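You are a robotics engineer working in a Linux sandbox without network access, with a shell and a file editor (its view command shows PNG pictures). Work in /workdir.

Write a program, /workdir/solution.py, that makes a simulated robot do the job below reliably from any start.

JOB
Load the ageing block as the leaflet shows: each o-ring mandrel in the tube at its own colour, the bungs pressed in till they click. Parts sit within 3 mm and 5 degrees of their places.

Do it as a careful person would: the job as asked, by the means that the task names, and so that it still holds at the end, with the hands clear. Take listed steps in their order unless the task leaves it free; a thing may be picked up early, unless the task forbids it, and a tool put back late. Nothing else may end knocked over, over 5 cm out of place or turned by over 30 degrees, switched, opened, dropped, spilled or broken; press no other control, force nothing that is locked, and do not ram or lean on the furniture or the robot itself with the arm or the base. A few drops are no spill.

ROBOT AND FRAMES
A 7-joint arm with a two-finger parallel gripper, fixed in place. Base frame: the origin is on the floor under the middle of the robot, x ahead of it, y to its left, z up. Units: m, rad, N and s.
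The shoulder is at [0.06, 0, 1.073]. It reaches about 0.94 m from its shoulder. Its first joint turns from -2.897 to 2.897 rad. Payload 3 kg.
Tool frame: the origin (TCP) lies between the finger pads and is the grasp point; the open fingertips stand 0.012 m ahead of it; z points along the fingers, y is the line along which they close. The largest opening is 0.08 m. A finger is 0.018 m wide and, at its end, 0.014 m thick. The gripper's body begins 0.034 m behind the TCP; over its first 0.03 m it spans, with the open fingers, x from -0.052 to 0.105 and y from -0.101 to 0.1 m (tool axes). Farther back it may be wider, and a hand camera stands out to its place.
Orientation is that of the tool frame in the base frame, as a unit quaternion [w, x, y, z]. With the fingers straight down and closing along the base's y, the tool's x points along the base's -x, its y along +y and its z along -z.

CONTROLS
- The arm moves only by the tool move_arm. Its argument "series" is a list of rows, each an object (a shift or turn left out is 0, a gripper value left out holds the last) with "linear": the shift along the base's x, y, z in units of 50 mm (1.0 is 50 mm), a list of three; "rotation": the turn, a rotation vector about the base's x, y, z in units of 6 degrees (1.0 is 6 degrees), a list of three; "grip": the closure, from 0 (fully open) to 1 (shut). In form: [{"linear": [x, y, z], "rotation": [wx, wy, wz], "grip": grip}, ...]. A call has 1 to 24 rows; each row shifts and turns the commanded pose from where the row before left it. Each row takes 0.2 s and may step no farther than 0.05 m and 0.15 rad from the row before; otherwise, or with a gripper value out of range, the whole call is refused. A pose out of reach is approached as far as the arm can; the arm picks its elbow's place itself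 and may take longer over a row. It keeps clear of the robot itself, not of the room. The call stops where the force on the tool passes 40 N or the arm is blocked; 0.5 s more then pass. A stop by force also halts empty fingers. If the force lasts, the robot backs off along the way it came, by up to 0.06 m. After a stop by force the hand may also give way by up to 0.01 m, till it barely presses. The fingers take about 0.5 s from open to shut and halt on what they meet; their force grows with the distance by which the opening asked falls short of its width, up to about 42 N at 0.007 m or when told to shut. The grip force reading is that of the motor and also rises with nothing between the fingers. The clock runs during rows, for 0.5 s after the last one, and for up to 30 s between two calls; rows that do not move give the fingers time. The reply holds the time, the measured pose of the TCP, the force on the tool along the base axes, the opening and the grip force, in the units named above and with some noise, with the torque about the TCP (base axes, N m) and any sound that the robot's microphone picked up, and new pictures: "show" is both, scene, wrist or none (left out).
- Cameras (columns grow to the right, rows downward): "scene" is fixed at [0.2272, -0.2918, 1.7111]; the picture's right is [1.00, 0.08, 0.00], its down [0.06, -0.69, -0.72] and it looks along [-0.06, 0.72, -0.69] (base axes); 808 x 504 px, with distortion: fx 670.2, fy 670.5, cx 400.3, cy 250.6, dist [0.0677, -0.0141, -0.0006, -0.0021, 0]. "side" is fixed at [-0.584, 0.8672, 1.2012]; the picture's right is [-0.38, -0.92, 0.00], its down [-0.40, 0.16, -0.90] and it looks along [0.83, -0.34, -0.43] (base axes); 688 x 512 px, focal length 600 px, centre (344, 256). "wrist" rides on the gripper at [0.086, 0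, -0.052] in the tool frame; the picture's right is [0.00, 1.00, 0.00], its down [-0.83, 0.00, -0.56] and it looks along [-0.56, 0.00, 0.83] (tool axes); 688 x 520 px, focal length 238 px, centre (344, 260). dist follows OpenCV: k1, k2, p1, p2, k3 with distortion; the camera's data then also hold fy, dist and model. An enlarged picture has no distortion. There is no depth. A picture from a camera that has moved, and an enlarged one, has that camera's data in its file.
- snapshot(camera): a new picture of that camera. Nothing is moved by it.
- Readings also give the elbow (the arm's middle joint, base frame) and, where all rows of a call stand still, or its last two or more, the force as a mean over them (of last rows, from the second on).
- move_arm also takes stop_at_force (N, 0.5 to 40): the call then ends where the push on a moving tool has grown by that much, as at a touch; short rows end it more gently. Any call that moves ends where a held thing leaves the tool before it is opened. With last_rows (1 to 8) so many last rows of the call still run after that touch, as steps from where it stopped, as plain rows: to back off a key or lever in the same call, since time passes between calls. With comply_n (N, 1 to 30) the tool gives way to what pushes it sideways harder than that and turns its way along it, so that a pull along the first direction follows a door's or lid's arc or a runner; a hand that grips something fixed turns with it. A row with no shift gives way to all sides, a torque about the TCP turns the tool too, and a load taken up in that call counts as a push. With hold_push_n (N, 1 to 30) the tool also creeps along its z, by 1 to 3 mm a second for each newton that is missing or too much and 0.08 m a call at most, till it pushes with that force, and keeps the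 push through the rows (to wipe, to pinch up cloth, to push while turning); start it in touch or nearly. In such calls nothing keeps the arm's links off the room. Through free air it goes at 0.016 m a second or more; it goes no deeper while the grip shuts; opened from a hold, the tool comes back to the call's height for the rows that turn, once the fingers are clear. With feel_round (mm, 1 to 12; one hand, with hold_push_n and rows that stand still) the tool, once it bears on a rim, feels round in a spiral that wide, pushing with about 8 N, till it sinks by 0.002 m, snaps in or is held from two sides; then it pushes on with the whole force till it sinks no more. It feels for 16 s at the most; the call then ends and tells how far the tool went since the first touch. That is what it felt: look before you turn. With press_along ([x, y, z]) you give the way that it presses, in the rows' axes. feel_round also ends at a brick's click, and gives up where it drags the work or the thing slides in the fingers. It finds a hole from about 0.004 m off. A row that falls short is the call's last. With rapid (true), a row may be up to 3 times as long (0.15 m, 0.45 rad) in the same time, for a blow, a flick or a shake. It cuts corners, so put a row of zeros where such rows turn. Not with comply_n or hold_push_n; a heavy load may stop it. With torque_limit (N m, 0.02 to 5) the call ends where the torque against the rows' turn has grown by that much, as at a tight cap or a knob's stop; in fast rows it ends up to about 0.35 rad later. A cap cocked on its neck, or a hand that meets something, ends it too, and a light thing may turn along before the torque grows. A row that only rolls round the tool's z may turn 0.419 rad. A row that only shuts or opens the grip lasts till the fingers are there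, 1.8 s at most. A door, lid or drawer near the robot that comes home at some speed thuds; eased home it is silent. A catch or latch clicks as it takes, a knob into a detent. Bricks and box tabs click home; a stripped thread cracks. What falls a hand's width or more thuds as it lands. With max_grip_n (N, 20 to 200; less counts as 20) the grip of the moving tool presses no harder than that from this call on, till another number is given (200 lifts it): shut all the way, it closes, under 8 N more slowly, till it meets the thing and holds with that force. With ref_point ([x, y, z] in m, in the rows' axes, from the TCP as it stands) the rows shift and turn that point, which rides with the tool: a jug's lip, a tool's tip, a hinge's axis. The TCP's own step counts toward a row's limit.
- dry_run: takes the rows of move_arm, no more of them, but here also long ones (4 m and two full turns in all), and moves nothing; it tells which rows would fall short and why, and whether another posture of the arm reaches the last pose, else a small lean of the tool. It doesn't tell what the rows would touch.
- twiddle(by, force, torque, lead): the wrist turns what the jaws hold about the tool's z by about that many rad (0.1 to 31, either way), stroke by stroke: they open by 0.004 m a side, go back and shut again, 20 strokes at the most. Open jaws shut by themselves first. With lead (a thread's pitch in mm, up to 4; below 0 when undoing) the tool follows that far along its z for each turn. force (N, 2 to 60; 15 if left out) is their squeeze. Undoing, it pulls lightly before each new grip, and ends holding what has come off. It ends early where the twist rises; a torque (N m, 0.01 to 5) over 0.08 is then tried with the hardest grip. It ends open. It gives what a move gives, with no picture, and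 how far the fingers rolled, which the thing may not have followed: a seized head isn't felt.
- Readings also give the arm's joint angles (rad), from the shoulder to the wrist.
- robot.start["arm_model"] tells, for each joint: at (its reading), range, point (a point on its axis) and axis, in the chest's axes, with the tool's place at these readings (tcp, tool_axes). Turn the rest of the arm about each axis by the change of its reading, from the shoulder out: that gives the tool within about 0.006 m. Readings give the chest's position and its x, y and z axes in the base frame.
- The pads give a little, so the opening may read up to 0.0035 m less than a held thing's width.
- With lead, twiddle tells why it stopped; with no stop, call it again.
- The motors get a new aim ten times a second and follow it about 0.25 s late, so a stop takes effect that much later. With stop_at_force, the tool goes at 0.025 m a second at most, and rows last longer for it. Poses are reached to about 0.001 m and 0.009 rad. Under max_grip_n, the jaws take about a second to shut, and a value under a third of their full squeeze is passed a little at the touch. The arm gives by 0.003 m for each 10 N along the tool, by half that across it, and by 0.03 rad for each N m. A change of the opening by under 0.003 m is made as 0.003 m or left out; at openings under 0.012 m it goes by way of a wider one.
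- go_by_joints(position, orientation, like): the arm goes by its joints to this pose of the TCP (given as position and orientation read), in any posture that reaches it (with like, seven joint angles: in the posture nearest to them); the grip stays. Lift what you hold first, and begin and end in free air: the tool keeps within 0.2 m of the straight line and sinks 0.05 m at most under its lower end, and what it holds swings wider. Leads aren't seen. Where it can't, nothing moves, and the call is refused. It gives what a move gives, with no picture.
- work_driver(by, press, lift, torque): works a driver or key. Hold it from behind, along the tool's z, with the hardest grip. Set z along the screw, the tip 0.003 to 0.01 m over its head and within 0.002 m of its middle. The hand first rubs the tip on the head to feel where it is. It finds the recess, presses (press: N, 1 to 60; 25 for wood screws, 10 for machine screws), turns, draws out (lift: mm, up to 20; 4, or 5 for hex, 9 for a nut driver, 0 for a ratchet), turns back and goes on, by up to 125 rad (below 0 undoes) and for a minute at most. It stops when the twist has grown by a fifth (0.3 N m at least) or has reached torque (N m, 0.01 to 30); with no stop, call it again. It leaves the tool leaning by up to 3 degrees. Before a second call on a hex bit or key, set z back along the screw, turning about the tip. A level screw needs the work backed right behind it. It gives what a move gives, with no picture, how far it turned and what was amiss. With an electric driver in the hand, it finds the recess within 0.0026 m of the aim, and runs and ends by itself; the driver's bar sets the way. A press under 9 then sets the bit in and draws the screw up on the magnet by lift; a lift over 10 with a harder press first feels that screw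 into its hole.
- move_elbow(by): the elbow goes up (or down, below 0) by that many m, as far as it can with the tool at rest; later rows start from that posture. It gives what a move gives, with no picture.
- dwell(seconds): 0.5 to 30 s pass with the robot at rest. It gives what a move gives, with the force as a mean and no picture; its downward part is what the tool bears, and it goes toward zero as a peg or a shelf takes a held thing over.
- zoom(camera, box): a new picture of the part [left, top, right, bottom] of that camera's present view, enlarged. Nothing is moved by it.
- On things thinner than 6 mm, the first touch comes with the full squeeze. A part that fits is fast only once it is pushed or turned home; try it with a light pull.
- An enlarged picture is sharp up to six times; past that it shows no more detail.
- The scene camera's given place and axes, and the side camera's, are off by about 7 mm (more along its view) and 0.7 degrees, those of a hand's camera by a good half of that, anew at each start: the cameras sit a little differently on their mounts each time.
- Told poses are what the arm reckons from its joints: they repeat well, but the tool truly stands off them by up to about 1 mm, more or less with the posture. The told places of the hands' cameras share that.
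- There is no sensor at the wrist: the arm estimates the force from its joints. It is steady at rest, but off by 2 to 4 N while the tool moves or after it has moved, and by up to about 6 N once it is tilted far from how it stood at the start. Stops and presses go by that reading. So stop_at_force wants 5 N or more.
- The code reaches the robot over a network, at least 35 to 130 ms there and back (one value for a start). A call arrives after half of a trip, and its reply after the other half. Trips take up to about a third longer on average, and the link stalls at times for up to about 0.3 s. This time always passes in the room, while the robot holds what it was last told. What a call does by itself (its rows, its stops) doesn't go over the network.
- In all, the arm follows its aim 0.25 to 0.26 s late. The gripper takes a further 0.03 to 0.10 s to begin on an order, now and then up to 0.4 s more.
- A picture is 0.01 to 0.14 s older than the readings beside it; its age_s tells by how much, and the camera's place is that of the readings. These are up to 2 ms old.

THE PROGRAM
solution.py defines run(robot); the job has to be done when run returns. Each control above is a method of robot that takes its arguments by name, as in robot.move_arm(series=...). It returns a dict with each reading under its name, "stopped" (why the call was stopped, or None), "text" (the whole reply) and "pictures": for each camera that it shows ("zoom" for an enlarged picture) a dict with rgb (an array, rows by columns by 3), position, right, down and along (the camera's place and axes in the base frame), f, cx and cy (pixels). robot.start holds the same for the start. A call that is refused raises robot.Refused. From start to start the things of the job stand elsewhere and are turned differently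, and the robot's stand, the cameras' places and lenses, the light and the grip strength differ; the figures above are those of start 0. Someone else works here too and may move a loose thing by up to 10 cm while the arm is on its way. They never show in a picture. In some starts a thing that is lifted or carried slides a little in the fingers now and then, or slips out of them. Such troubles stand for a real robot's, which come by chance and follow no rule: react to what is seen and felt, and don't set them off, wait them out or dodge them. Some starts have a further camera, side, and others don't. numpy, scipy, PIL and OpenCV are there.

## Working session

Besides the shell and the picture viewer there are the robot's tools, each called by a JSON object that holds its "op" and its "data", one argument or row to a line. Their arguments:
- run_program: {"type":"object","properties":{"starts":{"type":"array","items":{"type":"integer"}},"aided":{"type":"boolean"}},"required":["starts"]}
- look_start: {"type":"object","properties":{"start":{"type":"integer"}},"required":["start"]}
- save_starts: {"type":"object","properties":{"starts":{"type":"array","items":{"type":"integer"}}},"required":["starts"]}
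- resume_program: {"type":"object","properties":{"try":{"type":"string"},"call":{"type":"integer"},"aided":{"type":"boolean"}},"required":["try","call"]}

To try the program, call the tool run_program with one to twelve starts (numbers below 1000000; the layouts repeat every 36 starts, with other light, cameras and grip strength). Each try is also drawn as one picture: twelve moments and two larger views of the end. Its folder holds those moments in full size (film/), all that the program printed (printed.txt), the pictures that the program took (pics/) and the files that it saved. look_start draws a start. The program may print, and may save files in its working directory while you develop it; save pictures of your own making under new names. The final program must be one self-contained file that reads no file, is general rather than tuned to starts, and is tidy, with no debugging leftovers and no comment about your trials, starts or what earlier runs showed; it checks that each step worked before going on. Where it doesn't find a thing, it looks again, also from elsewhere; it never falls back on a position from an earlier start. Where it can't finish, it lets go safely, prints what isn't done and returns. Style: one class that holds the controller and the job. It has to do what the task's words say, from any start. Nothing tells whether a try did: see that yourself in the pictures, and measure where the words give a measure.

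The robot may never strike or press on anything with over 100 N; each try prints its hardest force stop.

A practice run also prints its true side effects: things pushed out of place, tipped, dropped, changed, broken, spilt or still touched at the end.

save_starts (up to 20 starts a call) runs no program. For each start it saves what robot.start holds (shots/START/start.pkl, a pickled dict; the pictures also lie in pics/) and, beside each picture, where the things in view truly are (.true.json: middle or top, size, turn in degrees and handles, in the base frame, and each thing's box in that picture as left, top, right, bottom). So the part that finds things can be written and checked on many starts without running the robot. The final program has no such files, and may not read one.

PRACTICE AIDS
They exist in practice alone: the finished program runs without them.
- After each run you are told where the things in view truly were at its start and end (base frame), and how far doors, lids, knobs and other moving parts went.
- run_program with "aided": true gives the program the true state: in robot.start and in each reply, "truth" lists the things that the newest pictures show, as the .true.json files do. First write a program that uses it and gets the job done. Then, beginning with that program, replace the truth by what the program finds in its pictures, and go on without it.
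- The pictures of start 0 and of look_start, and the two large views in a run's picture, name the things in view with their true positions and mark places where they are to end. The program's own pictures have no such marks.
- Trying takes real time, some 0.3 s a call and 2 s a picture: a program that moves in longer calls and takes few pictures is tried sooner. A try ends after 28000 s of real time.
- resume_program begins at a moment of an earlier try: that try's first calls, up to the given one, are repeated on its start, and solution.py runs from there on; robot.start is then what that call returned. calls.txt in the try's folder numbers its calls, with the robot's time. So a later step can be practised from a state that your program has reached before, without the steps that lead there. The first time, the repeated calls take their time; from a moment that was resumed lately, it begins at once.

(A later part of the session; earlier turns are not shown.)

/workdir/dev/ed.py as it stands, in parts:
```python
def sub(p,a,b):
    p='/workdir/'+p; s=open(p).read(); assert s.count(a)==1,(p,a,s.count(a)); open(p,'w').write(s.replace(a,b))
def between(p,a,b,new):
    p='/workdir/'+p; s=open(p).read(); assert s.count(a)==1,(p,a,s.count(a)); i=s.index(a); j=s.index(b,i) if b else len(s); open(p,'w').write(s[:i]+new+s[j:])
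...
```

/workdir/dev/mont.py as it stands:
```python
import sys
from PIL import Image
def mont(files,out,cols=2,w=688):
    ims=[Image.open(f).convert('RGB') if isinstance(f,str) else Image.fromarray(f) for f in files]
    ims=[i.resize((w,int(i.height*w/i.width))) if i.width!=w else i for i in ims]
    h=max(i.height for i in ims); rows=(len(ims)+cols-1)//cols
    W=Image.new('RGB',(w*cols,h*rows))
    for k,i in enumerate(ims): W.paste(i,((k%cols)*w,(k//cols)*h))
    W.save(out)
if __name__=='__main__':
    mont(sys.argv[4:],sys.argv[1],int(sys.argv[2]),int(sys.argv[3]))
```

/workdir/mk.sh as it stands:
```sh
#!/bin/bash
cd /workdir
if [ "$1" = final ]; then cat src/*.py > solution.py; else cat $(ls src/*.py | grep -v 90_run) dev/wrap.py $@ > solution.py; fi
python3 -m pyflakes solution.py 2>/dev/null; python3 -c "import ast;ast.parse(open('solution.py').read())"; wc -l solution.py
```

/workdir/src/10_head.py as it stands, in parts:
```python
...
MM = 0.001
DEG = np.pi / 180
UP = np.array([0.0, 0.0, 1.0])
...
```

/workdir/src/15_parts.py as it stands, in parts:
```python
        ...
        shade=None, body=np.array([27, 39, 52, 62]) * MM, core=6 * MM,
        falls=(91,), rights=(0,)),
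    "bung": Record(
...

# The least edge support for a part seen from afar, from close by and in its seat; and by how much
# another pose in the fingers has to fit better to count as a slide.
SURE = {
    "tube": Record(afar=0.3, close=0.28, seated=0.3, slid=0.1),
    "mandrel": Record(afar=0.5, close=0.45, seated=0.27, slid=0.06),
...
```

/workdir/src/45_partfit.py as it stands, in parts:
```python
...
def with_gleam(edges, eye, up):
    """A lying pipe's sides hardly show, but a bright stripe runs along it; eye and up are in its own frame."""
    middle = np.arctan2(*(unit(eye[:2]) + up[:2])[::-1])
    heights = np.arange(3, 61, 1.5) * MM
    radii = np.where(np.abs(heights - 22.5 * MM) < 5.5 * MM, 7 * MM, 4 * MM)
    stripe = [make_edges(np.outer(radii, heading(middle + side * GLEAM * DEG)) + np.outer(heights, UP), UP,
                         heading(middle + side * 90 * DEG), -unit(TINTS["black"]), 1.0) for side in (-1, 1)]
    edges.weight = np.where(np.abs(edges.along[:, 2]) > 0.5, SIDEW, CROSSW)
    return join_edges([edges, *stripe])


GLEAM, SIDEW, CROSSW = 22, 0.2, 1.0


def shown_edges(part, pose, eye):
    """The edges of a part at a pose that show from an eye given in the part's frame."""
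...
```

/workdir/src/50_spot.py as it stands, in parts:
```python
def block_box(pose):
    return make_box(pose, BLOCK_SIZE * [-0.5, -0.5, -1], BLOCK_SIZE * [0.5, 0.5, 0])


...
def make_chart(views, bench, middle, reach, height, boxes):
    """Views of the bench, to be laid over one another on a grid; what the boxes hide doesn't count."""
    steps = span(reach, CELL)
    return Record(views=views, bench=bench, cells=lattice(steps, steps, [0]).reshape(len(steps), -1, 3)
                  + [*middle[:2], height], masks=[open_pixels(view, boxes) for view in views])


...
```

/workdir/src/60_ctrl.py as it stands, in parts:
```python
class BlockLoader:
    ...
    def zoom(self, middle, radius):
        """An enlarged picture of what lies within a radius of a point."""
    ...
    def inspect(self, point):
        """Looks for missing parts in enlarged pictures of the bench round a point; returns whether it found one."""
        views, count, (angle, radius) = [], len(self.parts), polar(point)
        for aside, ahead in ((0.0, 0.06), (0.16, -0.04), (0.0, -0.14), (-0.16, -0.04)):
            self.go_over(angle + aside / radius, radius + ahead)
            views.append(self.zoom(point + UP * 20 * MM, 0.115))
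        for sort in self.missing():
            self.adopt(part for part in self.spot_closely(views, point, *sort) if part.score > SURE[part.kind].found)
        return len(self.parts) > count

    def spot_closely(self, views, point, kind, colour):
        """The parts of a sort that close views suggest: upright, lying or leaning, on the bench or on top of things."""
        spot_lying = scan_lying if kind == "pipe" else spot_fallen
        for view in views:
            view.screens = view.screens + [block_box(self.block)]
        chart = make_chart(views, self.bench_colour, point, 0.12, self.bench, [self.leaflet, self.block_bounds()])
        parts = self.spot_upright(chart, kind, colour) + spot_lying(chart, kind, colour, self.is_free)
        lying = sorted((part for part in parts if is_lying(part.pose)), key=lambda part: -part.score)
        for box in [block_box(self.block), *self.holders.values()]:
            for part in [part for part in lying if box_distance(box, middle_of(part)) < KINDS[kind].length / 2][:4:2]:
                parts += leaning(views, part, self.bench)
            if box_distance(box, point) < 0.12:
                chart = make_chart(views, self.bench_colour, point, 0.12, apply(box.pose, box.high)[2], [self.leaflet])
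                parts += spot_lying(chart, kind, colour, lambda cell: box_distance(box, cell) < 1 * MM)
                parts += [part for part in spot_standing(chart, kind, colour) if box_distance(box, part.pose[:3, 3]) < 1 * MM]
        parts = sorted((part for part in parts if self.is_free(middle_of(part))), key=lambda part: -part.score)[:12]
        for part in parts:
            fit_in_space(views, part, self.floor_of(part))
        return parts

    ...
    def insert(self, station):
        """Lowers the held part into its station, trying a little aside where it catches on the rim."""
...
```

```bash
cd /workdir && sed -n 330,740p src/60_ctrl.py; cat src/90_run.py
```

```text
                self.parts.append(part)

    def forget(self, part):
        self.parts = [other for other in self.parts if other is not part]

    def floor_of(self, part):
        """The height up to which a part is hidden in its holder; zero outside one."""
        holder = self.holders.get({"tube": "rack", "pipe": "stand"}.get(part.kind))
        inside = holder and tilt_of(part.pose) < 10 * DEG and box_distance(holder, part.pose[:3, 3] + UP * 5 * MM) < 1 * MM
        return self.bench + HOLDER_HEIGHT if inside else 0.0

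    def get_bearings(self, attempt):
        """Finds the block, calibrates the camera on it and maps the bench."""
        self.find_block(use_hints=attempt < 2)
        views = self.tour((30 + 8 * attempt) * DEG)
        self.bench_colour = bench_colour(views, self.block)
        self.leaflet = spot_leaflet(views, self.bench_colour, self.block)
        self.calibrate_camera()
        for view in views:
            aim_view(view, self.mount)
        self.read_bench(views)
        self.search()
        feet = np.array([[*pose[:2, 3], self.bench] for pose in [self.block] + [part.pose for part in self.parts]])
        self.bench_spots = (feet[:, None] + feet).reshape(-1, 3) / 2

    def check_bench(self, view):
        """Raises where the view shows bare bench in the place of a known thing, once for each place."""
        bare = shade_map(view, self.bench_colour, "bench") * open_pixels(view, [self.block_bounds(), self.leaflet])
        things = [(name, apply(box.pose, lattice(*[[-0.01, 0.01]] * 2, [HOLDER_HEIGHT]))) for name, box in self.holders.items()]
        things += [(part.kind, apply(part.pose, KINDS[part.kind].body[:, None] * UP)) for part in self.parts
                   if part.station is None and part.kind != "pipe"]
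        for name, points in things:
            if (np.linalg.norm(points[0] - view.eye) < 0.4 and sample(bare, project(view, points)).mean() > 0.6
                    and all(np.linalg.norm(points[0] - other) > 10 * MM for other in self.doubted)):
                self.doubted.append(points[0])
                raise RuntimeError(f"a {name} isn't where it was")

    def measure(self, part, reach):
        """Measures a part from close by."""
        view = self.zoom(middle_of(part), KINDS[part.kind].length / 2 + 20 * MM)
        if part.station is None:
            pose, support = fit_resting(view, part, reach, self.floor_of(part), 0.7 * MM)
        else:
            pose, support = fit_seated(view, part, self.block, 0.9 * MM)
        if support < SURE[part.kind].close:
            self.lost_at = middle_of(part)
            self.dead_ends.append(self.lost_at)
            raise RuntimeError(f"the {part.kind} isn't where it was")
        part.pose = pose

    def is_seated(self, kind, station):
        """Looks from where the hand is whether a part is in its place, and if so takes it as loaded.

        A bung counts as soon as it stands in the tube's mouth.
        """
        model, proud = KINDS[kind], 6 * MM * (kind == "bung" and station not in self.clicked)
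        part = make_part(kind, make_pose(self.seat(kind, station) + UP * proud), STATIONS[station] if kind == "mandrel" else None)
        view = self.zoom(top_of(part) - UP * 20 * MM, 45 * MM)
        pose, support = fit_seated(view, part, self.block, 2 * MM + proud)
        offset = (pose - part.pose)[:3, 3]
        if support < SURE[kind].seated or np.hypot(*offset[:2]) > 6 * MM or abs(offset[2]) > 3 * MM + proud:
            return False
        part.pose = make_pose([*apply(pose, UP * model.length)[:2], (pose if proud else part.pose)[2, 3]])
        part.station = station
        self.parts.append(part)
        return True

    # Planning

    def seat(self, kind, station):
        """Where a part's foot belongs."""
        return apply(self.block, [STATION_X[station], HOLE_Y, KINDS[kind].seat])

    def release_pose(self, kind, station, grip, yaw):
        """The tool's pose when it lets go: at the seat, or as near as the fingers may come to the tube."""
        tool = make_pose(self.seat(kind, station), UP * yaw) @ np.linalg.inv(grip)
        if kind == "mandrel":
            rim = self.block[2, 3] + KINDS[kind].entry
            tool = raised(tool, 2.5 * MM - height_over(tip_box(tool, KINDS[kind].width), rim))
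        return tool

    def placings(self, kind, station, grip):
        """The tool's poses for setting a part in, with their costs, cheapest first. A bung wants room to twist."""
        obstacles = self.obstacles(self.loaded(station=station))
        tools = [self.release_pose(kind, station, grip, yaw) for yaw in np.arange(0, 360, 10) * DEG]
        costs = np.array([pose_cost(tool, KINDS[kind].width + RELEASE_GAP, obstacles, self.bench)
                          + (tool[:3, 1] @ self.block[:3, 1]) ** 4 for tool in tools])
        if kind == "bung":
            room = sum(np.cumprod([np.roll(costs, side * step) < np.inf for step in range(1, 10)], axis=0).sum(0)
                       for side in (-1, 1))
            costs += np.maximum(10 - room, 0)
        return cheapest(zip(costs, tools))

    def parkings(self, kind, grip, obstacles):
        """The tool's poses for putting a part down on open bench, best of all upright, and its poses after that."""
        model, options, spots = KINDS[kind], [], self.bench_spots
        low = obstacles[obstacles[:, 2] < self.bench + 0.1]
        room = np.array([np.linalg.norm((low - spot)[:, :2], axis=1).min() - abs(polar(spot)[1] - 0.48) / 4 for spot in spots])
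        for _ in range(3):
            spot = spots[room.argmax()]
            room[np.linalg.norm(spots - spot, axis=1) < 50 * MM] = -1
            for tilt, side, yaw in itertools.product((*model.rights, 90, 105), (-1, 1), np.arange(0, 360, 20) * DEG):
                pose = rest_pose(kind, spot, side * tilt * DEG, yaw)
                tool = pose @ np.linalg.inv(grip)
                fall = max(0.0, 3 * MM - height_over(hand_box(tool, model.width), self.bench))
                if fall > (4 if tilt < 90 else 15) * MM or clearance(part_box(kind, pose), obstacles) < 10 * MM:
                    continue
                cost = pose_cost(raised(tool, fall), model.width + GRASP_GAP, obstacles, self.bench) + tilt / 10 + fall * 200
                rest = rest_pose(kind, spot, side * model.falls[0] * DEG * (tilt >= 90), yaw)
                if tilt >= 90 and cost < np.inf:
                    cost += 5 + min(pose_cost(regrasp, model.width + GRASP_GAP, obstacles, self.bench) for regrasp
                                    in grasps(make_part(kind, rest), -45 * DEG, self.bench) if regrasp[:3, 2] @ rest[:3, 2] < 0)
                options.append((cost, raised(tool, fall), rest))
        return cheapest(options)

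    def choose_grasp(self, kind, station):
        """The part to take next for a station, the tool's pose in that part's frame, and the fingers' opening.

        A fallen part that can't go straight to the station is taken so that it can be put down better.
        """
        colour = STATIONS[station] if kind == "mandrel" else None
        candidates = [part for part in self.parts if (part.kind, part.colour, part.station) == (kind, colour, None)]
        if not candidates:
            raise RuntimeError(f"no {kind} is to be seen")
        for goal, tight in ((station, False), (None, False), (None, True)):
            options = []
            for lean in LEANS:
                if options and min(option[0] for option in options) < 16 * (1 - np.cos(lean)):
                    break
                options += self.grasp_options(candidates, lean, goal, tight)
            options = cheapest(options)
            for _, part, tool, opening, release in options[:3] + options[3:60:4]:
                if self.can_reach([raised(tool, 0.05), tool, raised(release, 0.08), release]):
                    return part, np.linalg.inv(part.pose) @ tool, opening
        raise RuntimeError(f"no {kind} can be reached")

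    def grasp_options(self, candidates, lean, station, tight):
        """Grasps with this lean that lead to the station or, without one, to the bench.

        Each has its cost, the part, the tool's pose, the fingers' opening and the pose for letting go.
        """
        options, ends = [], {}
        for part in candidates:
            obstacles, itself = self.obstacles([part]), apply(part.pose, hull_points(part.kind))
            fitting = []
            for tool in grasps(part, lean, self.bench, tight):
                opening = width_between(tool, itself) + (TIGHT_GAP if tight else GRASP_GAP)
                if clearance(hand_box(tool, FULL_OPENING), itself) > 3 * MM:
                    fitting.append((pose_cost(tool, opening, obstacles, self.bench), tool, opening))
            for cost, tool, opening in cheapest(fitting)[: 3 if station is None else None]:
                grip = between_pads(np.linalg.inv(tool) @ part.pose)
                key = tuple(grip.round(2).flat)
                if key not in ends:
                    ends[key] = (self.parkings(part.kind, grip, obstacles) if station is None
                                 else self.placings(part.kind, station, grip))
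                options += [(cost + end[0], part, tool, opening, end[1]) for end in ends[key][:1]]
        return options

    # Handling

    def pick(self, part, hold, opening):
        """Takes a part with the tool at the pose `hold` in the part's frame, coming with the fingers that far open."""
        model = KINDS[part.kind]

        def grasp():
            return off_floor(part.pose @ hold, self.bench)

        above = 28 * MM - height_over(tip_box(grasp(), model.width), apply(part.pose, hull_points(part.kind))[:, 2].max())
        self.travel(raised(grasp(), above), opening)
        self.check_bench(self.look())
        self.measure(part, 8 * MM)
        self.settle(raised(grasp(), above - 20 * MM))
        if self.lower(self.tool[2, 3] - grasp()[2, 3], 5 * MM) and self.tool[2, 3] > grasp()[2, 3] + 2 * MM:
            raise RuntimeError(f"the fingers met something on the way to the {part.kind}")
        self.settle(grasp())
        self.measure(part, 3 * MM)
        if np.linalg.norm((self.tool - grasp())[:2, 3]) > 1.2 * MM:
            self.settle(grasp())
        grip = np.linalg.inv(self.tool) @ part.pose
        self.set_fingers(0.0)
        if not 0.65 * model.width < self.opening < 2 * model.radius + 2 * MM:
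            self.set_fingers(opening)
            raise RuntimeError(f"the fingers didn't close on the {part.kind}")
        self.forget(part)
        self.held, self.grip, self.snapped, part.station = part, between_pads(grip), False, None

    def put_down(self):
        """Puts the held part back where it stood or, if it was picked up lying, down on open bench."""
        part, model = self.held, KINDS[self.held.kind]
        for _ in range(3):
            back = [(part.pose @ np.linalg.inv(self.grip), part.pose)]
            others = [option[1:] for option in self.parkings(part.kind, self.grip, self.obstacles())[:20]]
            options = back + others if tilt_of(part.pose) < 5 * DEG else others + back
            release, rest = next((option for option in options if self.can_reach([raised(option[0], 0.05), option[0]])), back[0])
            pose = release @ self.grip
            self.travel(raised(release, 40 * MM))
            self.sight(self.tool[:3, 3])
            if np.abs(release @ self.grip - pose)[:3, 2].max() < 8 * DEG:
                break
        release = pose @ np.linalg.inv(self.grip)
        release = raised(release, max(0.0, 2 * MM - height_over(hand_box(release, model.width), self.bench)))
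        self.settle(raised(release, 25 * MM))
        self.lower(25 * MM, 2.5 * MM)
        self.held, part.pose = None, rest
        self.set_fingers(self.opening + GRASP_GAP)
        self.parts.append(part)
        self.rise(model.length + 30 * MM)

    def fetch(self, kind, station):
        """Gets a part into the fingers so that it can be set into the station."""
        for _ in range(4):
            self.pick(*self.choose_grasp(kind, station))
            if self.placings(kind, station, self.grip):
                return
            self.put_down()
        raise RuntimeError(f"the {kind} can't be held so that it goes in")

    def sight(self, point):
        """Measures how the part sits in the fingers, in a picture that also shows a point; returns that view."""
        ends = np.vstack([apply(self.tool @ self.grip, [[0, 0, 0], UP * KINDS[self.held.kind].length]), point])
        middle = (ends.min(0) + ends.max(0)) / 2
        view = self.zoom(middle, np.linalg.norm(ends - middle, axis=1).max() + 20 * MM)
        screens, view.screens = view.screens, []
        self.grip = follow_grip(view, self.held, self.grip)
        view.screens = [part_box(self.held.kind, self.tool @ self.grip) for _ in screens]
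        return view

    def find_entry(self, station):
        """The middle of the opening that the held part goes into, or None where that isn't in its place."""
        kind = self.held.kind
        entry = self.seat(kind, station) + UP * (KINDS[kind].entry - KINDS[kind].seat)
        view = self.sight(entry)
        if kind == "tube":
            pose, support = self.fit_loaded_block(view, self.block, 3 * MM)
            found, sure = apply(pose, [STATION_X[station], HOLE_Y, 0]), 0.5
        else:
            under = self.loaded("bung" if kind == "pipe" else "tube", station)[0]
            pose, support = fit_seated(view, under, self.block)
            found, sure = apply(pose, UP * KINDS[under.kind].length), SURE[under.kind].seated
        return found if support > sure and np.linalg.norm((found - entry)[:2]) < 4.5 * MM else None

    def approach(self, station):
        """Carries the held part over its station; returns the middle of the opening that it goes into."""
        kind, model = self.held.kind, KINDS[self.held.kind]
        for attempt in range(4):
            placings = self.placings(kind, station, self.grip)
            release = next((tool for _, tool in placings[3 * attempt // 2:] or placings if self.can_reach([tool])), None)
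            if release is None:
                raise RuntimeError(f"there is no room for the hand at the {STATIONS[station]} station")
            planned = (release @ self.grip)[:3, 3]
            self.travel(raised(release, self.block[2, 3] + model.entry + 28 * MM - planned[2]))
            self.measure_block(self.look())
            if np.linalg.norm((self.seat(kind, station) - planned)[:2]) < 5 * MM:
                entry = self.find_entry(station)
                if entry is not None and tilt_of(release @ self.grip) < 8 * DEG:
                    return entry
        raise RuntimeError(f"the {STATIONS[station]} station isn't where it was")

    def over_seat(self, station):
        """Where the held part's foot is, from its seat."""
        return (self.tool @ self.grip)[:3, 3] - self.seat(self.held.kind, station)

    def is_in(self, station):
        """Whether the held part's foot has passed the opening that it goes into."""
        model, offset = KINDS[self.held.kind], self.over_seat(station)
        return np.hypot(*offset[:2]) < 8 * MM and offset[2] < model.entry - model.seat - 1.8 * MM

    def insert(self, station):
        """Lowers the held part into its station, trying a little aside where it catches on the rim."""
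        kind, entry = self.held.kind, self.approach(station)
        for nudge in NUDGES:
            self.glide(line(self.tool, plumb(self.tool, self.grip, entry + UP * 7 * MM), 10 * MM))
            self.sight(entry)
            yaw = yaw_of(self.tool @ self.grip)
            self.settle(plumb(self.tool, self.grip, entry + UP * 5 * MM + apply(make_pose([0, 0, 0], UP * yaw), [*nudge, 0])))
            release = self.release_pose(kind, station, self.grip, yaw)[2, 3]
            self.lower(self.tool[2, 3] - release + {"mandrel": 0.0, "bung": -TWIST_HEIGHT}.get(kind, 3 * MM), 2.5 * MM)
            if kind == "bung" and not self.is_in(station):
                self.push(8)
            if self.is_in(station) if kind == "bung" else self.tool[2, 3] - release < 3 * MM:
                return
            self.rise(max(entry[2] + 7 * MM - (self.tool @ self.grip)[2, 3], 5 * MM))
        raise RuntimeError(f"the {kind} won't go in")

    def press(self, station):
        """Twists the held bung to and fro in the tube, ever farther, and pushes it till it clicks."""
        if self.over_seat(station)[2] > TWIST_HEIGHT + 2 * MM or self.force[2] > 5:
            self.push(28)
        start, obstacles = raised(self.tool, -self.over_seat(station)[2]), self.obstacles(self.loaded(station=station))

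        def twisted(angle):
            return shifted(start, (start @ self.grip)[:3, 3], turn_about(UP, angle)[None])[0]

        def room(side):
            fits = [pose_cost(twisted(side * angle), self.opening + RELEASE_GAP, obstacles, self.bench) < np.inf
                    for angle in np.arange(5, 150, 5) * DEG]
            return np.cumprod(fits).sum() * 5 * DEG

        rooms = {side: room(side) for side in (-1, 1)}
        side, angle = max(rooms, key=rooms.get), 0.0
        for reach, force in ((80, 30), (80, 34), (150, 36), (150, 36)):
            if self.snapped:
                break
            goal = side * min(reach * DEG, rooms[side])
            while abs(goal) > 10 * DEG and not self.can_reach([twisted(goal)]):
                goal *= 0.7
            turns = np.linspace(angle, goal, int(abs(goal - angle) / ROW_TURN) + 2)
            self.glide([raised(twisted(turn), TWIST_HEIGHT) for turn in turns])
            side, angle = -side, goal
            self.push(force)

    def regrip(self, station):
        """Takes hold of a bung that stands in its tube."""
        part, obstacles = self.loaded("bung", station)[0], self.obstacles(self.loaded(station=station))
        opening = KINDS["bung"].width + GRASP_GAP
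        options = cheapest((pose_cost(tool, opening, obstacles, self.bench), tool)
                           for lean in LEANS[:5] for tool in grasps(part, lean, self.bench))
        tool = next((tool for _, tool in options[:20] if self.can_reach([tool])), None)
        if tool is None:
            raise RuntimeError("the bung can't be reached")
        self.pick(part, np.linalg.inv(part.pose) @ tool, opening)

    def let_go(self, station):
        """Opens the fingers, draws them off and checks that the part sits in its place."""
        kind, self.held = self.held.kind, None
        if kind == "bung" and self.snapped:
            self.clicked.add(station)
        self.set_fingers(KINDS[kind].width + RELEASE_GAP)
        top = self.block[2, 3] + max(KINDS[kind].entry, KINDS[kind].seat + KINDS[kind].length)
        self.rise(top + 45 * MM - self.tool[2, 3])
        if not self.is_seated(kind, station):
            raise RuntimeError(f"the {kind} isn't seen in its place")

    # The job

    def is_done(self, kind, station):
        return bool(self.loaded(kind, station)) and (kind != "bung" or station in self.clicked)

    def recover(self, kind, station, attempt):
        """After a setback: looks into the station and maps the bench anew, every other time with an empty hand."""
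        if self.held and (self.is_in(station) or attempt % 2 == 0):
            self.free_hand(attempt, station)
        if not self.held:
            for part in self.loaded(kind, station):
                self.forget(part)
            for _ in self.circle(self.seat("bung", station)):
                self.measure_block(self.look())
                if self.is_seated(kind, station):
                    return
        self.read_bench(self.tour((24 + 6 * (attempt % 3)) * DEG))
        self.search()

    def load(self, attempt, kind, station):
        """Sets one part into a station."""
        if attempt:
            self.recover(kind, station, attempt)
        if self.is_done(kind, station):
            return
        if self.loaded(kind, station):
            self.regrip(station)
        elif not self.held:
            self.fetch(kind, station)
        if not self.is_in(station):
            self.insert(station)
        if kind == "bung":
            self.press(station)
        self.let_go(station)
        if not self.is_done(kind, station):
            raise RuntimeError("the bung didn't click")

    def free_hand(self, attempt, station):
        if self.held and self.is_in(station):
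            self.let_go(station)
        elif self.held:
            self.put_down()

    def withdraw(self, attempt):
        self.go_over(bearing(self.tool[:3, 3]), 0.45 - 0.05 * attempt)

    def persist(self, tries, step, *arguments):
        """Tries a step, which is told the attempt's number, till it works; returns whether it did."""
        for attempt in range(tries):
            try:
                step(attempt, *arguments)
                return True
            except (RuntimeError, self.robot.Refused) as trouble:
                print(f"Setback: {trouble}.")
        return False

    def do_job(self):
        """Works through the leaflet's steps; a station whose step can't be done is left as it is from then on."""
        undone = {}
        if self.persist(4, self.get_bearings):
            for kind, station in itertools.product(KINDS, range(4)):
                if station not in undone and (self.held or not self.persist(7, self.load, kind, station)):
                    undone[station] = kind
                    self.persist(3, self.free_hand, station)
        else:
            undone = dict.fromkeys(range(4), "tube")
        self.persist(3, self.withdraw)
        for station, kind in undone.items():
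            print(f"Not done: the {STATIONS[station]} station, from its {kind} on.")
def run(robot):
    BlockLoader(robot).do_job()
```

```bash
cd /workdir && cat dev/wrap.py dev/x_drop.py dev/ed.py dev/t31.py; cat dev/lib.py | head -120; ls runs
```

```text
import pickle, time, traceback
np.set_printoptions(precision=1, suppress=True, linewidth=200)
LOG = []
LINES = []
MUTE = []
DROP = {}
LIMIT = [9]
def say(*a):
    LINES.append(" ".join(str(x) for x in a))

class Proxy:
    def __init__(s, robot):
        s._r = robot; s.start = robot.start; s.Refused = robot.Refused; s.n = 0; s.texts = []; s.truth = robot.start.get("truth"); s.t = 0; s.fmax = 0
    def __getattr__(s, name):
        f = getattr(s._r, name)
        def g(**k):
            r = f(**k); s.n += 1
            if r.get("truth"): s.truth = r["truth"]
            s.t = r.get("t", s.t); s.fmax = max(s.fmax, r.get("force", [0, 0, 0])[2])
            s.texts.append(f"#{s.n} {name} { {a: (len(b) if a == 'series' else b) for a, b in k.items()} } " + " | ".join(f"{a}={r[a]}" for a in r if a not in ("text", "pictures", "truth", "chest position", "chest axes", "elbow", "moment", "orientation") and r[a] is not None and not a.startswith("joints allow")))
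            if name == "dry_run": s.texts.append(r["text"])
            if r.get("heard"): say("   heard", r["heard"], "call", s.n)
            if r.get("stopped") and "as much as was asked" not in r["stopped"]: say("   STOP", s.n, r["stopped"][:150])
            return r
        return g

def _wrapfit(name):
    f = globals()[name]
    def g(view, *a, **k):
        import copy
        a0 = copy.deepcopy(a)
        pose, sup = f(view, *a, **k)
        if MUTE: return pose, sup
        LOG.append((name, view.call, view.tool, view.opening, view.mount, None, a0, k, pose, sup))
        if name == "fit_held":
            G = np.linalg.inv(view.tool) @ pose; L = [0, 0, KINDS[a[0].kind].length]
            say(f"   held#{view.call} {sup:.2f} dfoot", (G - a[1])[:3, 3] * 1e3, "dtop", (apply(G, L) - apply(a[1], L)) * 1e3)
        elif name == "fit_resting":
            L = [0, 0, KINDS[a[0].kind].length]
            say(f"   {a[0].kind}#{view.call} {sup:.2f} dfoot", (pose - a0[0].pose)[:3, 3] * 1e3, "dtop", (apply(pose, L) - apply(a0[0].pose, L)) * 1e3)
        else:
            say(f"   block#{view.call} {sup:.2f} d", (pose - a0[0])[:3, 3] * 1e3)
        return pose, sup
    globals()[name] = g
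for _n in ("fit_held", "fit_resting", "fit_block"): _wrapfit(_n)

class Probe(BlockLoader):
    def tag(s, v):
        v.call = s.robot.n; v.mount = s.mount; LOG.append(("view", v.call, v.tool, v.opening)); return v
    def look(s): return s.tag(super().look())
    def zoom(s, *a): return s.tag(super().zoom(*a))
    def read_bench(s, views):
        LOG.append(("read_bench", [v.call for v in views], pickle.loads(pickle.dumps({k: v for k, v in vars(s).items() if k != "robot"})), s.robot.truth))
        super().read_bench(views)
        say("bench", list(s.holders), " ".join(f"{(p.colour or p.kind)[:3]}{'' if p.pose[2,2]>.9 else '~'}:{p.score:.2f}" for p in s.parts if p.station is None), "call", s.robot.n)
        for p in [p for p in s.leads if (p.kind, p.colour) in s.missing() and s.is_free(middle_of(p))][:4]: say("   lead", p.kind, round(p.score, 2), middle_of(p) * 1e3, "tilt", round(tilt_of(p.pose) / DEG), "yaw", round(yaw_of(p.pose) / DEG))
    def choose_grasp(s, kind, station):
        t = time.time(); part, hold, op = super().choose_grasp(kind, station); tool = part.pose @ hold
        say(f"{kind} {station} tilt {round(tilt_of(part.pose) / DEG)} call {s.robot.n} t {s.robot.t}: at", (part.pose[:3, 3] * 1e3).round(), "turn", round(wrist_turn(tool) / DEG), "lean", round(np.arcsin(-tool[2, 0]) / DEG), "hold", (hold[:3, 3] * 1e3).round(), "open", round(op * 1e3), "plan s", round(time.time() - t, 1))
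        return part, hold, op
    def load(s, attempt, kind, station):
        LOG.append(("state", s.robot.n, pickle.loads(pickle.dumps({k: v for k, v in vars(s).items() if k != "robot"})), kind, station, attempt))
        s.now = (kind, station)
        super().load(attempt, kind, station)
    def persist(s, tries, *a):
        return super().persist(min(tries, LIMIT[0]), *a)
    def approach(s, station):
        s.dropping = DROP.pop(s.now, None)
        return super().approach(station)
    def glide(s, poses, opening=None, from_row=0):
        if getattr(s, "dropping", None) is not None and s.held:
            k, s.dropping = min(s.dropping, len(poses) - 1), None
            w = KINDS[s.held.kind].width; kind = s.held.kind; s.held = None
            s.follow(poses[:k + 1], w + 8 * MM, k - 1)
            s.lost_at = s.tool[:3, 3]; say("DROPPED at", s.lost_at * 1e3)
            raise RuntimeError(f"the {kind} was dropped for the test")
        super().glide(poses, opening, from_row)
    def note(s, reply):
        if getattr(s, "robot", None) is not None and s.robot.texts and s.robot.texts[-1].split()[1] == "move_elbow": say("   elbow", np.round(s.joints, 2), "->", np.round(reply["joint angles"], 2))
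        return super().note(reply)
    def inspect(s, point):
        n = s.robot.n; t = time.time(); st = pickle.loads(pickle.dumps({k: v for k, v in vars(s).items() if k != "robot"}))
        say("inspect", point * 1e3, "missing", s.missing()); MUTE.append(1)
        try: r = super().inspect(point)
        finally: MUTE.pop()
        LOG.append(("inspect", [l[1] for l in LOG if l[0] == "view" and l[1] > n], st, point, s.robot.truth))
        say("   ->", r, "calls", n, s.robot.n, "s", round(time.time() - t))
        return r
    def adopt(s, candidates):
        n = len(s.parts); super().adopt(candidates)
        if MUTE:
            for p in s.parts[n:]: say("   found", p.kind, p.colour, round(p.score, 2), middle_of(p) * 1e3, "tilt", round(tilt_of(p.pose) / DEG), "yaw", round(yaw_of(p.pose) / DEG))
    def insert(s, station):
        r = super().insert(station)
        kind = s.held.kind
        say("   in: turn", round(wrist_turn(s.tool) / DEG), "foot-seat", ((s.tool @ s.grip)[:3, 3] - s.seat(kind, station)) * 1e3, "w", s.opening)
        return r
    def put_down(s):
        say("put down call", s.robot.n); super().put_down(); p = s.parts[-1]; say("   rest", p.pose[:3, 3] * 1e3, "tilt", round(tilt_of(p.pose) / DEG))
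    def is_seated(s, kind, station):
        r = super().is_seated(kind, station)
        if not r: say("   not seated", kind, station)
        return r
    def push(s, step):
        super().push(step)
        say("   pushed", step, "foot z", round(((s.tool @ s.grip)[2, 3] - s.seat("bung", 0)[2]) * 1e3, 1), "turn", round(wrist_turn(s.tool) / DEG), "snapped", s.snapped, "Fmax", s.robot.fmax); s.robot.fmax = 0

def print(*a):
    say("!!", *a); NOTES.append(f"[{PROXY.n}] " + " ".join(str(x) for x in a))
NOTES = []
STATE = None
EXPERIMENT = lambda job: job.do_job()

def run(robot):
    global PROXY
    import builtins
    PROXY = Proxy(robot); t = time.time()
    if STATE:
        import base64, zlib
        PROXY.start = {**robot.move_arm(series=[{}]), "pictures": robot.snapshot(camera="wrist")["pictures"]}
    job = Probe(PROXY)
    if STATE:
        vars(job).update({k: v for k, v in pickle.loads(zlib.decompress(base64.b64decode(STATE))).items() if k not in ("tool", "opening", "force")})
        job.get_bearings = lambda attempt: None
    try:
        EXPERIMENT(job)
    except Exception:
        NOTES.append(traceback.format_exc()[-900:])
    open("detail.txt", "w").write("\n".join(LINES + NOTES)); open("texts.txt", "w").write("\n".join(PROXY.texts))
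    pickle.dump(LOG, open("log.pkl", "wb"))
    builtins.print("\n".join(NOTES[-12:])); builtins.print("loaded", len(job.loaded()), "clicked", len(job.clicked), "calls", PROXY.n, "real", round(time.time() - t))


def EXPERIMENT(job):
    rng = np.random.default_rng(int(abs(job.robot.start["pictures"]["scene"]["position"][0]) * 1e6))
    LIMIT[0] = 3
    for kind in KINDS:
        for station in rng.permutation(4)[:2]:
            DROP[(kind, int(station))] = int(rng.integers(3, 11))
    say(DROP)
    job.do_job()
def sub(p,a,b):
    p='/workdir/'+p; s=open(p).read(); assert s.count(a)==1,(p,a,s.count(a)); open(p,'w').write(s.replace(a,b))
def between(p,a,b,new):
    p='/workdir/'+p; s=open(p).read(); assert s.count(a)==1,(p,a,s.count(a)); i=s.index(a); j=s.index(b,i) if b else len(s); open(p,'w').write(s[:i]+new+s[j:])
C='src/60_ctrl.py'
from lib import *
import time
def evaluate(c):
    job=mkjob(c['state']); kind=c['kind']
    T={tuple(t['centre']):t for T in c['truths'] for t in T if kind_of(t)==kind}
    if len(T)>5: return
    T=[t for t in T.values() if all(np.linalg.norm(middle_of(p)-t['centre'])>.008 for p in job.parts if p.kind==kind)]
    t0=time.time(); P=sorted(job.spot_closely(c['views'],c['point'],kind,c['colour']),key=lambda p:-p.score); dt=time.time()-t0
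    out=[]; used=set()
    for t in T:
        if kind=='mandrel' and min([np.linalg.norm(middle_of(p)-t['centre']) for p in P]+[1])>.012 and len(T)>1: continue
        d=np.abs(np.array(t['centre'])-c['point'])[:2].max()
        if np.linalg.norm((np.array(t['centre'])-c['point'])[:2])>.16: out.append(f"far{d*1e3:.0f}"); continue
        near=[p for p in P if np.linalg.norm(middle_of(p)-t['centre'])<.012]
        used|={id(p) for p in near}
        s=f"[d{d*1e3:.0f} z{t['centre'][2]*1e3-730:.0f} t{t['tilt']}: "
        if near:
            p=near[0]; flips=[q.score for q in near if q.pose[:3,2]@p.pose[:3,2]<0.9]
            s+=f"{p.score:.2f} e{np.linalg.norm(middle_of(p)-t['centre'])*1e3:.1f} t{tilt_of(p.pose)/DEG:.0f}"+(f" alt{flips[0]:.2f}" if flips else '')
        else: s+='MISS'
        out.append(s+']')
    F=[p for p in P if id(p) not in used]
    print(c['run'][9:],c['i'],kind,' '.join(out),'false',f"{F[0].score:.2f} t{tilt_of(F[0].pose)/DEG:.0f} z{middle_of(F[0])[2]*1e3-730:.0f}" if F else '-',f'{dt:.0f}s',flush=True)
    return P
if __name__=='__main__':
    import lib
    for a in sys.argv[2:]: exec(a,vars(lib))
    for r in sorted(glob.glob('/workdir/runs/*/falls.pkl')):
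        for i,c in enumerate(falls(r.split('/')[-2])):
            c['i']=i
            if c['kind'] in sys.argv[1].split(','):
                if os.environ.get('LY') and not any(t['tilt']>30 and np.linalg.norm((t['centre']-c['point'])[:2])<.13 for T in c['truths'] for t in T if kind_of(t)==c['kind']): continue
                evaluate(c)
import glob,sys,pickle
sys.path.insert(0,'/workdir'); sys.path.insert(0,'/workdir/dev')
for _f in sorted(glob.glob('/workdir/src/*.py')): exec(compile(open(_f).read(),_f,'exec'))
from mont import mont
from lay import truth
np.set_printoptions(precision=3,suppress=True,linewidth=160)
def lview(l,mount=np.zeros(6),opening=.08):
    return hand_view(l[3],make_pose(l[1],l[2]),opening,mount)
def rgb_of(view): return np.clip(np.exp(view.log)-12+.5,0,255).astype(np.uint8)
def draw(img,view,pts,col=(255,0,255),r=1):
    for u in project(view,np.asarray(pts).reshape(-1,3)):
        if np.abs(u).max()<5000: cv2.circle(img,(int(round(u[0]*16)),int(round(u[1]*16))),int(r*16),col,-1,cv2.LINE_AA,4)
    return img
SETS=[37,2,3,4,5,6,7,11,12,13]
def load(s): return pickle.load(open(f'/workdir/runs/008_start{s}/log.pkl','rb'))
def kind_of(t): return {'ageing tube':'tube','o-ring mandrel':'mandrel','vent pipe':'pipe','bored bung':'bung'}.get(t['name'])
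def truth_parts(T):
    out=[];k=0
    for t in T:
        if not kind_of(t): continue
        p=make_part(kind_of(t),make_pose([*t['centre'][:2],t['foot_top_z'][0]]))
        if p.kind=='mandrel': p.colour=STATIONS[k]; k+=1
        out.append(p)
    return out
def overlay(view,part,pose,**k):
    img=rgb_of(view); e=visible_edges(view,part,pose,**k); P=apply(pose,e.points); t=e.tint.any(1)
    draw(img,view,P[t],(255,0,255),1.3); draw(img,view,P[~t],(255,255,0),1.3); return img
import json,os,re
def picfile(run,call):
    d=f'/workdir/runs/{run}'
    calls=[int(l.split()[0][1:]) for l in open(d+'/texts.txt') if re.match(r'#\d+ (snapshot|zoom)',l)]
    files=[f for f in sorted(glob.glob(d+'/pics/*.png'),key=lambda f:int(os.path.basename(f).split('_')[0])) if not os.path.basename(f).startswith('000')]
    return files[len(files)-len(calls):][calls.index(call)]
def runlog(run): return pickle.load(open(f'/workdir/runs/{run}/log.pkl','rb'))
def runview(run,call,log=None):
    log=log or runlog(run); f=picfile(run,call)
    v=[l for l in log if l[0]=='view' and l[1]==call][0]
    mounts=[l[4] for l in log if l[0].startswith('fit_') and l[4].any()]
    pic=json.load(open(f[:-3]+'json')); pic['rgb']=cv2.imread(f)[:,:,::-1]
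    view=hand_view(pic,v[2],v[3],mounts[-1] if mounts else np.zeros(6)); view.call=call
    return view
def mkjob(state):
    job=BlockLoader.__new__(BlockLoader); vars(job).update(pickle.loads(pickle.dumps(state))); job.can_reach=lambda poses: True
    return job
def falls(run):
    C=pickle.load(open(f'/workdir/runs/{run}/falls.pkl','rb'))
    for c in C:
        c['run']=run
        c['views']=[Record(**{k:v for k,v in d.items() if k!='png'},slopes={},log=np.log(cv2.imdecode(np.frombuffer(d['png'],np.uint8),1).astype(np.float32)+12)) for d in c['views']]
    return C
002_start1
003_start0
004_start0
005_start0
006_start0
007_start0
008_start11
008_start12
008_start13
008_start2
008_start3
008_start37
008_start4
008_start5
008_start6
008_start7
009_start0
010_start0
011_start0
012_start0
013_start0
014_start0
015_start0
016_start2
016_start3
016_start37
016_start4
016_start5
016_start6
017_start0
017_start3
017_start4
017_start6
017_start7
017_start8
018_start1
018_start3
018_start6
018_start9
019_start2
019_start6
020_start3
020_start4
020_start7
020_start9
```

```bash
cd /workdir && cat > /tmp/e1.py <<'EOF'
import sys; sys.path.insert(0,'/workdir/dev')
from ed import *
between('src/15_parts.py','\n\n\n# The least edge support',None,'''
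# The least edge support for a part seen from afar, in a search, from close by and in its seat;
# and by how much another pose in the fingers has to fit better to count as a slide.
SURE = {
    "tube": Record(afar=0.3, found=0.27, close=0.28, seated=0.3, slid=0.1),
    "mandrel": Record(afar=0.5, found=0.4, close=0.45, seated=0.27, slid=0.06),
    "bung": Record(afar=0.66, found=0.52, close=0.55, seated=0.5, slid=0.15),
    "pipe": Record(afar=0.36, found=0.42, close=0.5, seated=0.45, slid=0.1),
}
''')
sub('src/15_parts.py','falls=(91,), rights','falls=(91, 180), rights')
sub('src/45_partfit.py','side * GLEAM * DEG','side * 22 * DEG')
sub('src/45_partfit.py','0.5, SIDEW, CROSSW)','0.5, 0.2, 1.0)')
sub('src/45_partfit.py','GLEAM, SIDEW, CROSSW = 22, 0.2, 1.0\n\n\n','')
sub(C,'''        for view in views:
            view.screens = view.screens + [block_box(self.block)]
        chart = make_chart(views, self.bench_colour, point, 0.12, self.bench''','''        chart = make_chart(views, self.bench_colour, point, 0.12, self.bench''')
sub(C,'''            views.append(self.zoom(point + UP * 20 * MM, 0.115))
''','''            views.append(self.zoom(point + UP * 20 * MM, 0.115))
            views[-1].screens.append(block_box(self.block))
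''')
sub('dev/t31.py',"    t0=time.time(); P=","    for v in c['views']: v.screens=[block_box(job.block)]\n    t0=time.time(); P=")
EOF
python3 /tmp/e1.py && tail -12 src/15_parts.py && cd dev && time python3 t31.py tube,mandrel,bung,pipe 2>&1 | tail -70
```

```text
        shade="slate", body=np.array([23, 40, 55]) * MM, core=4 * MM,
        falls=(93, 82), rights=()),
}

# The least edge support for a part seen from afar, in a search, from close by and in its seat;
# and by how much another pose in the fingers has to fit better to count as a slide.
SURE = {
    "tube": Record(afar=0.3, found=0.27, close=0.28, seated=0.3, slid=0.1),
    "mandrel": Record(afar=0.5, found=0.4, close=0.45, seated=0.27, slid=0.06),
    "bung": Record(afar=0.66, found=0.52, close=0.55, seated=0.5, slid=0.15),
    "pipe": Record(afar=0.36, found=0.42, close=0.5, seated=0.45, slid=0.1),
}
3 0 pipe [d55 z7 t90: 0.47 e3.8 t78 alt0.38] false 0.40 t79 z10 31s
3 1 pipe far178 [d1 z36 t0: 0.50 e1.5 t0] false 0.34 t95 z3 21s
3 2 pipe [d134 z7 t90: 0.39 e5.1 t94 alt0.34] far163 [d3 z36 t0: 0.50 e1.7 t0] [d43 z36 t0: MISS] false 0.29 t98 z7 22s
3 3 pipe [d94 z7 t90: 0.43 e3.2 t80 alt0.38] far204 [d94 z36 t0: 0.59 e0.7 t0] [d18 z7 t90: 0.57 e1.9 t89 alt0.42] false 0.35 t56 z21 28s
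3 4 bung [d15 z14 t67: 0.57 e1.3 t68 alt0.29] false - 3s
3 5 bung [d78 z14 t67: 0.59 e1.2 t67 alt0.30] [d2 z12 t0: 0.63 e1.5 t0 alt0.40] false - 4s
3 6 bung far188 [d109 z12 t0: 0.86 e0.9 t0 alt0.42] false 0.84 t0 z13 4s
3 7 mandrel [d10 z11 t91: 0.48 e1.0 t90 alt0.40] false 0.28 t125 z24 4s
3 8 mandrel [d34 z11 t91: 0.47 e2.5 t89 alt0.32] false 0.30 t0 z33 5s
3 9 mandrel [d43 z11 t91: 0.33 e2.0 t91 alt0.29] false 0.24 t0 z33 2s
3 10 tube [d0 z47 t0: 0.33 e1.9 t0] false 0.14 t180 z65 6s
3 11 tube [d53 z43 t0: 0.30 e1.3 t0 alt0.11] [d149 z47 t0: MISS] false 0.15 t0 z65 4s
3 12 tube [d1 z43 t0: 0.29 e1.0 t0 alt0.21] [d96 z43 t0: 0.20 e1.1 t0] [d132 z47 t0: 0.32 e4.2 t0] false 0.26 t0 z65 5s
4 0 pipe [d22 z36 t0: 0.74 e0.8 t0] false 0.35 t111 z15 33s
4 1 pipe [d34 z36 t0: 0.77 e0.9 t0] [d27 z36 t0: 0.70 e1.0 t0] false 0.36 t81 z8 32s
4 2 pipe [d95 z36 t0: 0.73 e0.9 t0] [d108 z36 t0: 0.81 e0.8 t0] [d40 z7 t90: 0.54 e1.0 t92 alt0.47] false 0.00 t0 z52 26s
4 4 bung [d80 z12 t180: 0.87 e1.0 t180 alt0.41] false - 3s
4 5 bung [d16 z14 t67: 0.78 e0.5 t68 alt0.40] far314 false - 3s
4 6 bung [d92 z14 t67: 0.74 e0.5 t68 alt0.36] [d43 z14 t67: 0.80 e0.7 t68 alt0.29] far242 false - 4s
4 7 mandrel [d35 z11 t91: 0.70 e0.9 t92 alt0.44] false 0.18 t0 z31 1s
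4 8 mandrel [d87 z11 t91: 0.69 e0.9 t91 alt0.42] false 0.33 t123 z23 10s
4 9 mandrel [d55 z32 t180: 0.75 e0.7 t180 alt0.34] false 0.18 t90 z11 1s
4 10 tube [d18 z98 t0: 0.46 e1.4 t0 alt0.24] false 0.16 t91 z11 5s
4 11 tube far367 [d52 z15 t90: 0.43 e0.9 t89 alt0.24] false 0.06 t180 z42 2s
7 0 pipe [d1 z36 t0: 0.64 e2.1 t0] false 0.35 t96 z5 19s
7 1 pipe [d59 z36 t0: 0.65 e1.5 t0] [d67 z7 t90: 0.59 e2.0 t90 alt0.47] false 0.36 t96 z7 32s
7 2 pipe [d89 z36 t0: 0.65 e1.5 t0] [d52 z7 t90: 0.53 e3.1 t92 alt0.50] [d34 z7 t90: 0.54 e2.1 t89 alt0.48] false 0.36 t92 z8 28s
7 3 pipe [d33 z7 t90: 0.59 e1.1 t92 alt0.46] [d48 z7 t90: 0.57 e2.7 t93 alt0.45] [d39 z7 t90: 0.56 e2.4 t90 alt0.47] [d33 z7 t90: 0.62 e1.1 t93 alt0.46] false 0.32 t95 z5 26s
7 4 bung [d2 z12 t0: 0.83 e1.1 t0 alt0.44] false - 3s
7 5 bung [d68 z12 t0: 0.71 e1.2 t0 alt0.39] false 0.71 t0 z12 4s
7 6 bung [d25 z12 t0: 0.68 e1.8 t0 alt0.40] far170 false 0.75 t0 z12 4s
7 7 mandrel [d96 z11 t91: 0.46 e2.1 t90 alt0.38] false 0.19 t180 z32 1s
7 8 mandrel [d133 z11 t91: 0.31 e3.6 t91] [d33 z11 t91: 0.57 e0.8 t92 alt0.32] false 0.33 t0 z32 5s
7 9 mandrel [d86 z11 t91: 0.59 e1.2 t92 alt0.35] false 0.19 t0 z32 2s
7 10 tube [d1 z43 t0: 0.34 e2.3 t0 alt0.07] false 0.12 t125 z36 5s
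7 11 tube [d1 z47 t0: 0.30 e1.8 t0] far194 false 0.17 t0 z64 3s
7 12 tube far340 [d145 z43 t0: MISS] [d42 z98 t0: 0.38 e2.3 t0 alt0.26] false 0.13 t125 z36 5s
9 0 pipe [d1 z36 t0: 0.64 e0.8 t0] false 0.34 t109 z14 29s
9 1 pipe [d31 z36 t0: MISS] [d26 z29 t90: 0.56 e0.9 t92 alt0.48] [d20 z36 t0: MISS] [d66 z36 t0: MISS] false 0.33 t112 z15 29s
9 2 bung  false 0.82 t180 z12 3s
9 3 mandrel [d53 z11 t91: 0.69 e0.8 t91 alt0.38] false 0.29 t0 z32 2s
9 4 mandrel [d13 z32 t0: 0.72 e0.6 t0 alt0.42] false 0.27 t0 z32 4s
9 5 mandrel [d60 z20 t73: 0.63 e1.1 t75 alt0.38] false 0.38 t63 z26 4s
9 6 tube [d1 z47 t0: 0.42 e0.9 t0] false 0.18 t91 z15 6s
9 7 tube [d1 z43 t0: 0.45 e1.0 t0] [d97 z47 t0: 0.46 e1.3 t0] false 0.39 t0 z64 4s
9 8 tube [d79 z15 t90: 0.36 e1.3 t89 alt0.25] [d96 z43 t0: 0.40 e1.0 t0 alt0.21] [d71 z46 t0: 0.43 e0.5 t0] false 0.18 t180 z64 4s
real	8m1.163s
user	7m49.458s
sys	0m5.207s
```

```bash
cd /workdir && ./mk.sh
```

```text
1958 solution.py
```

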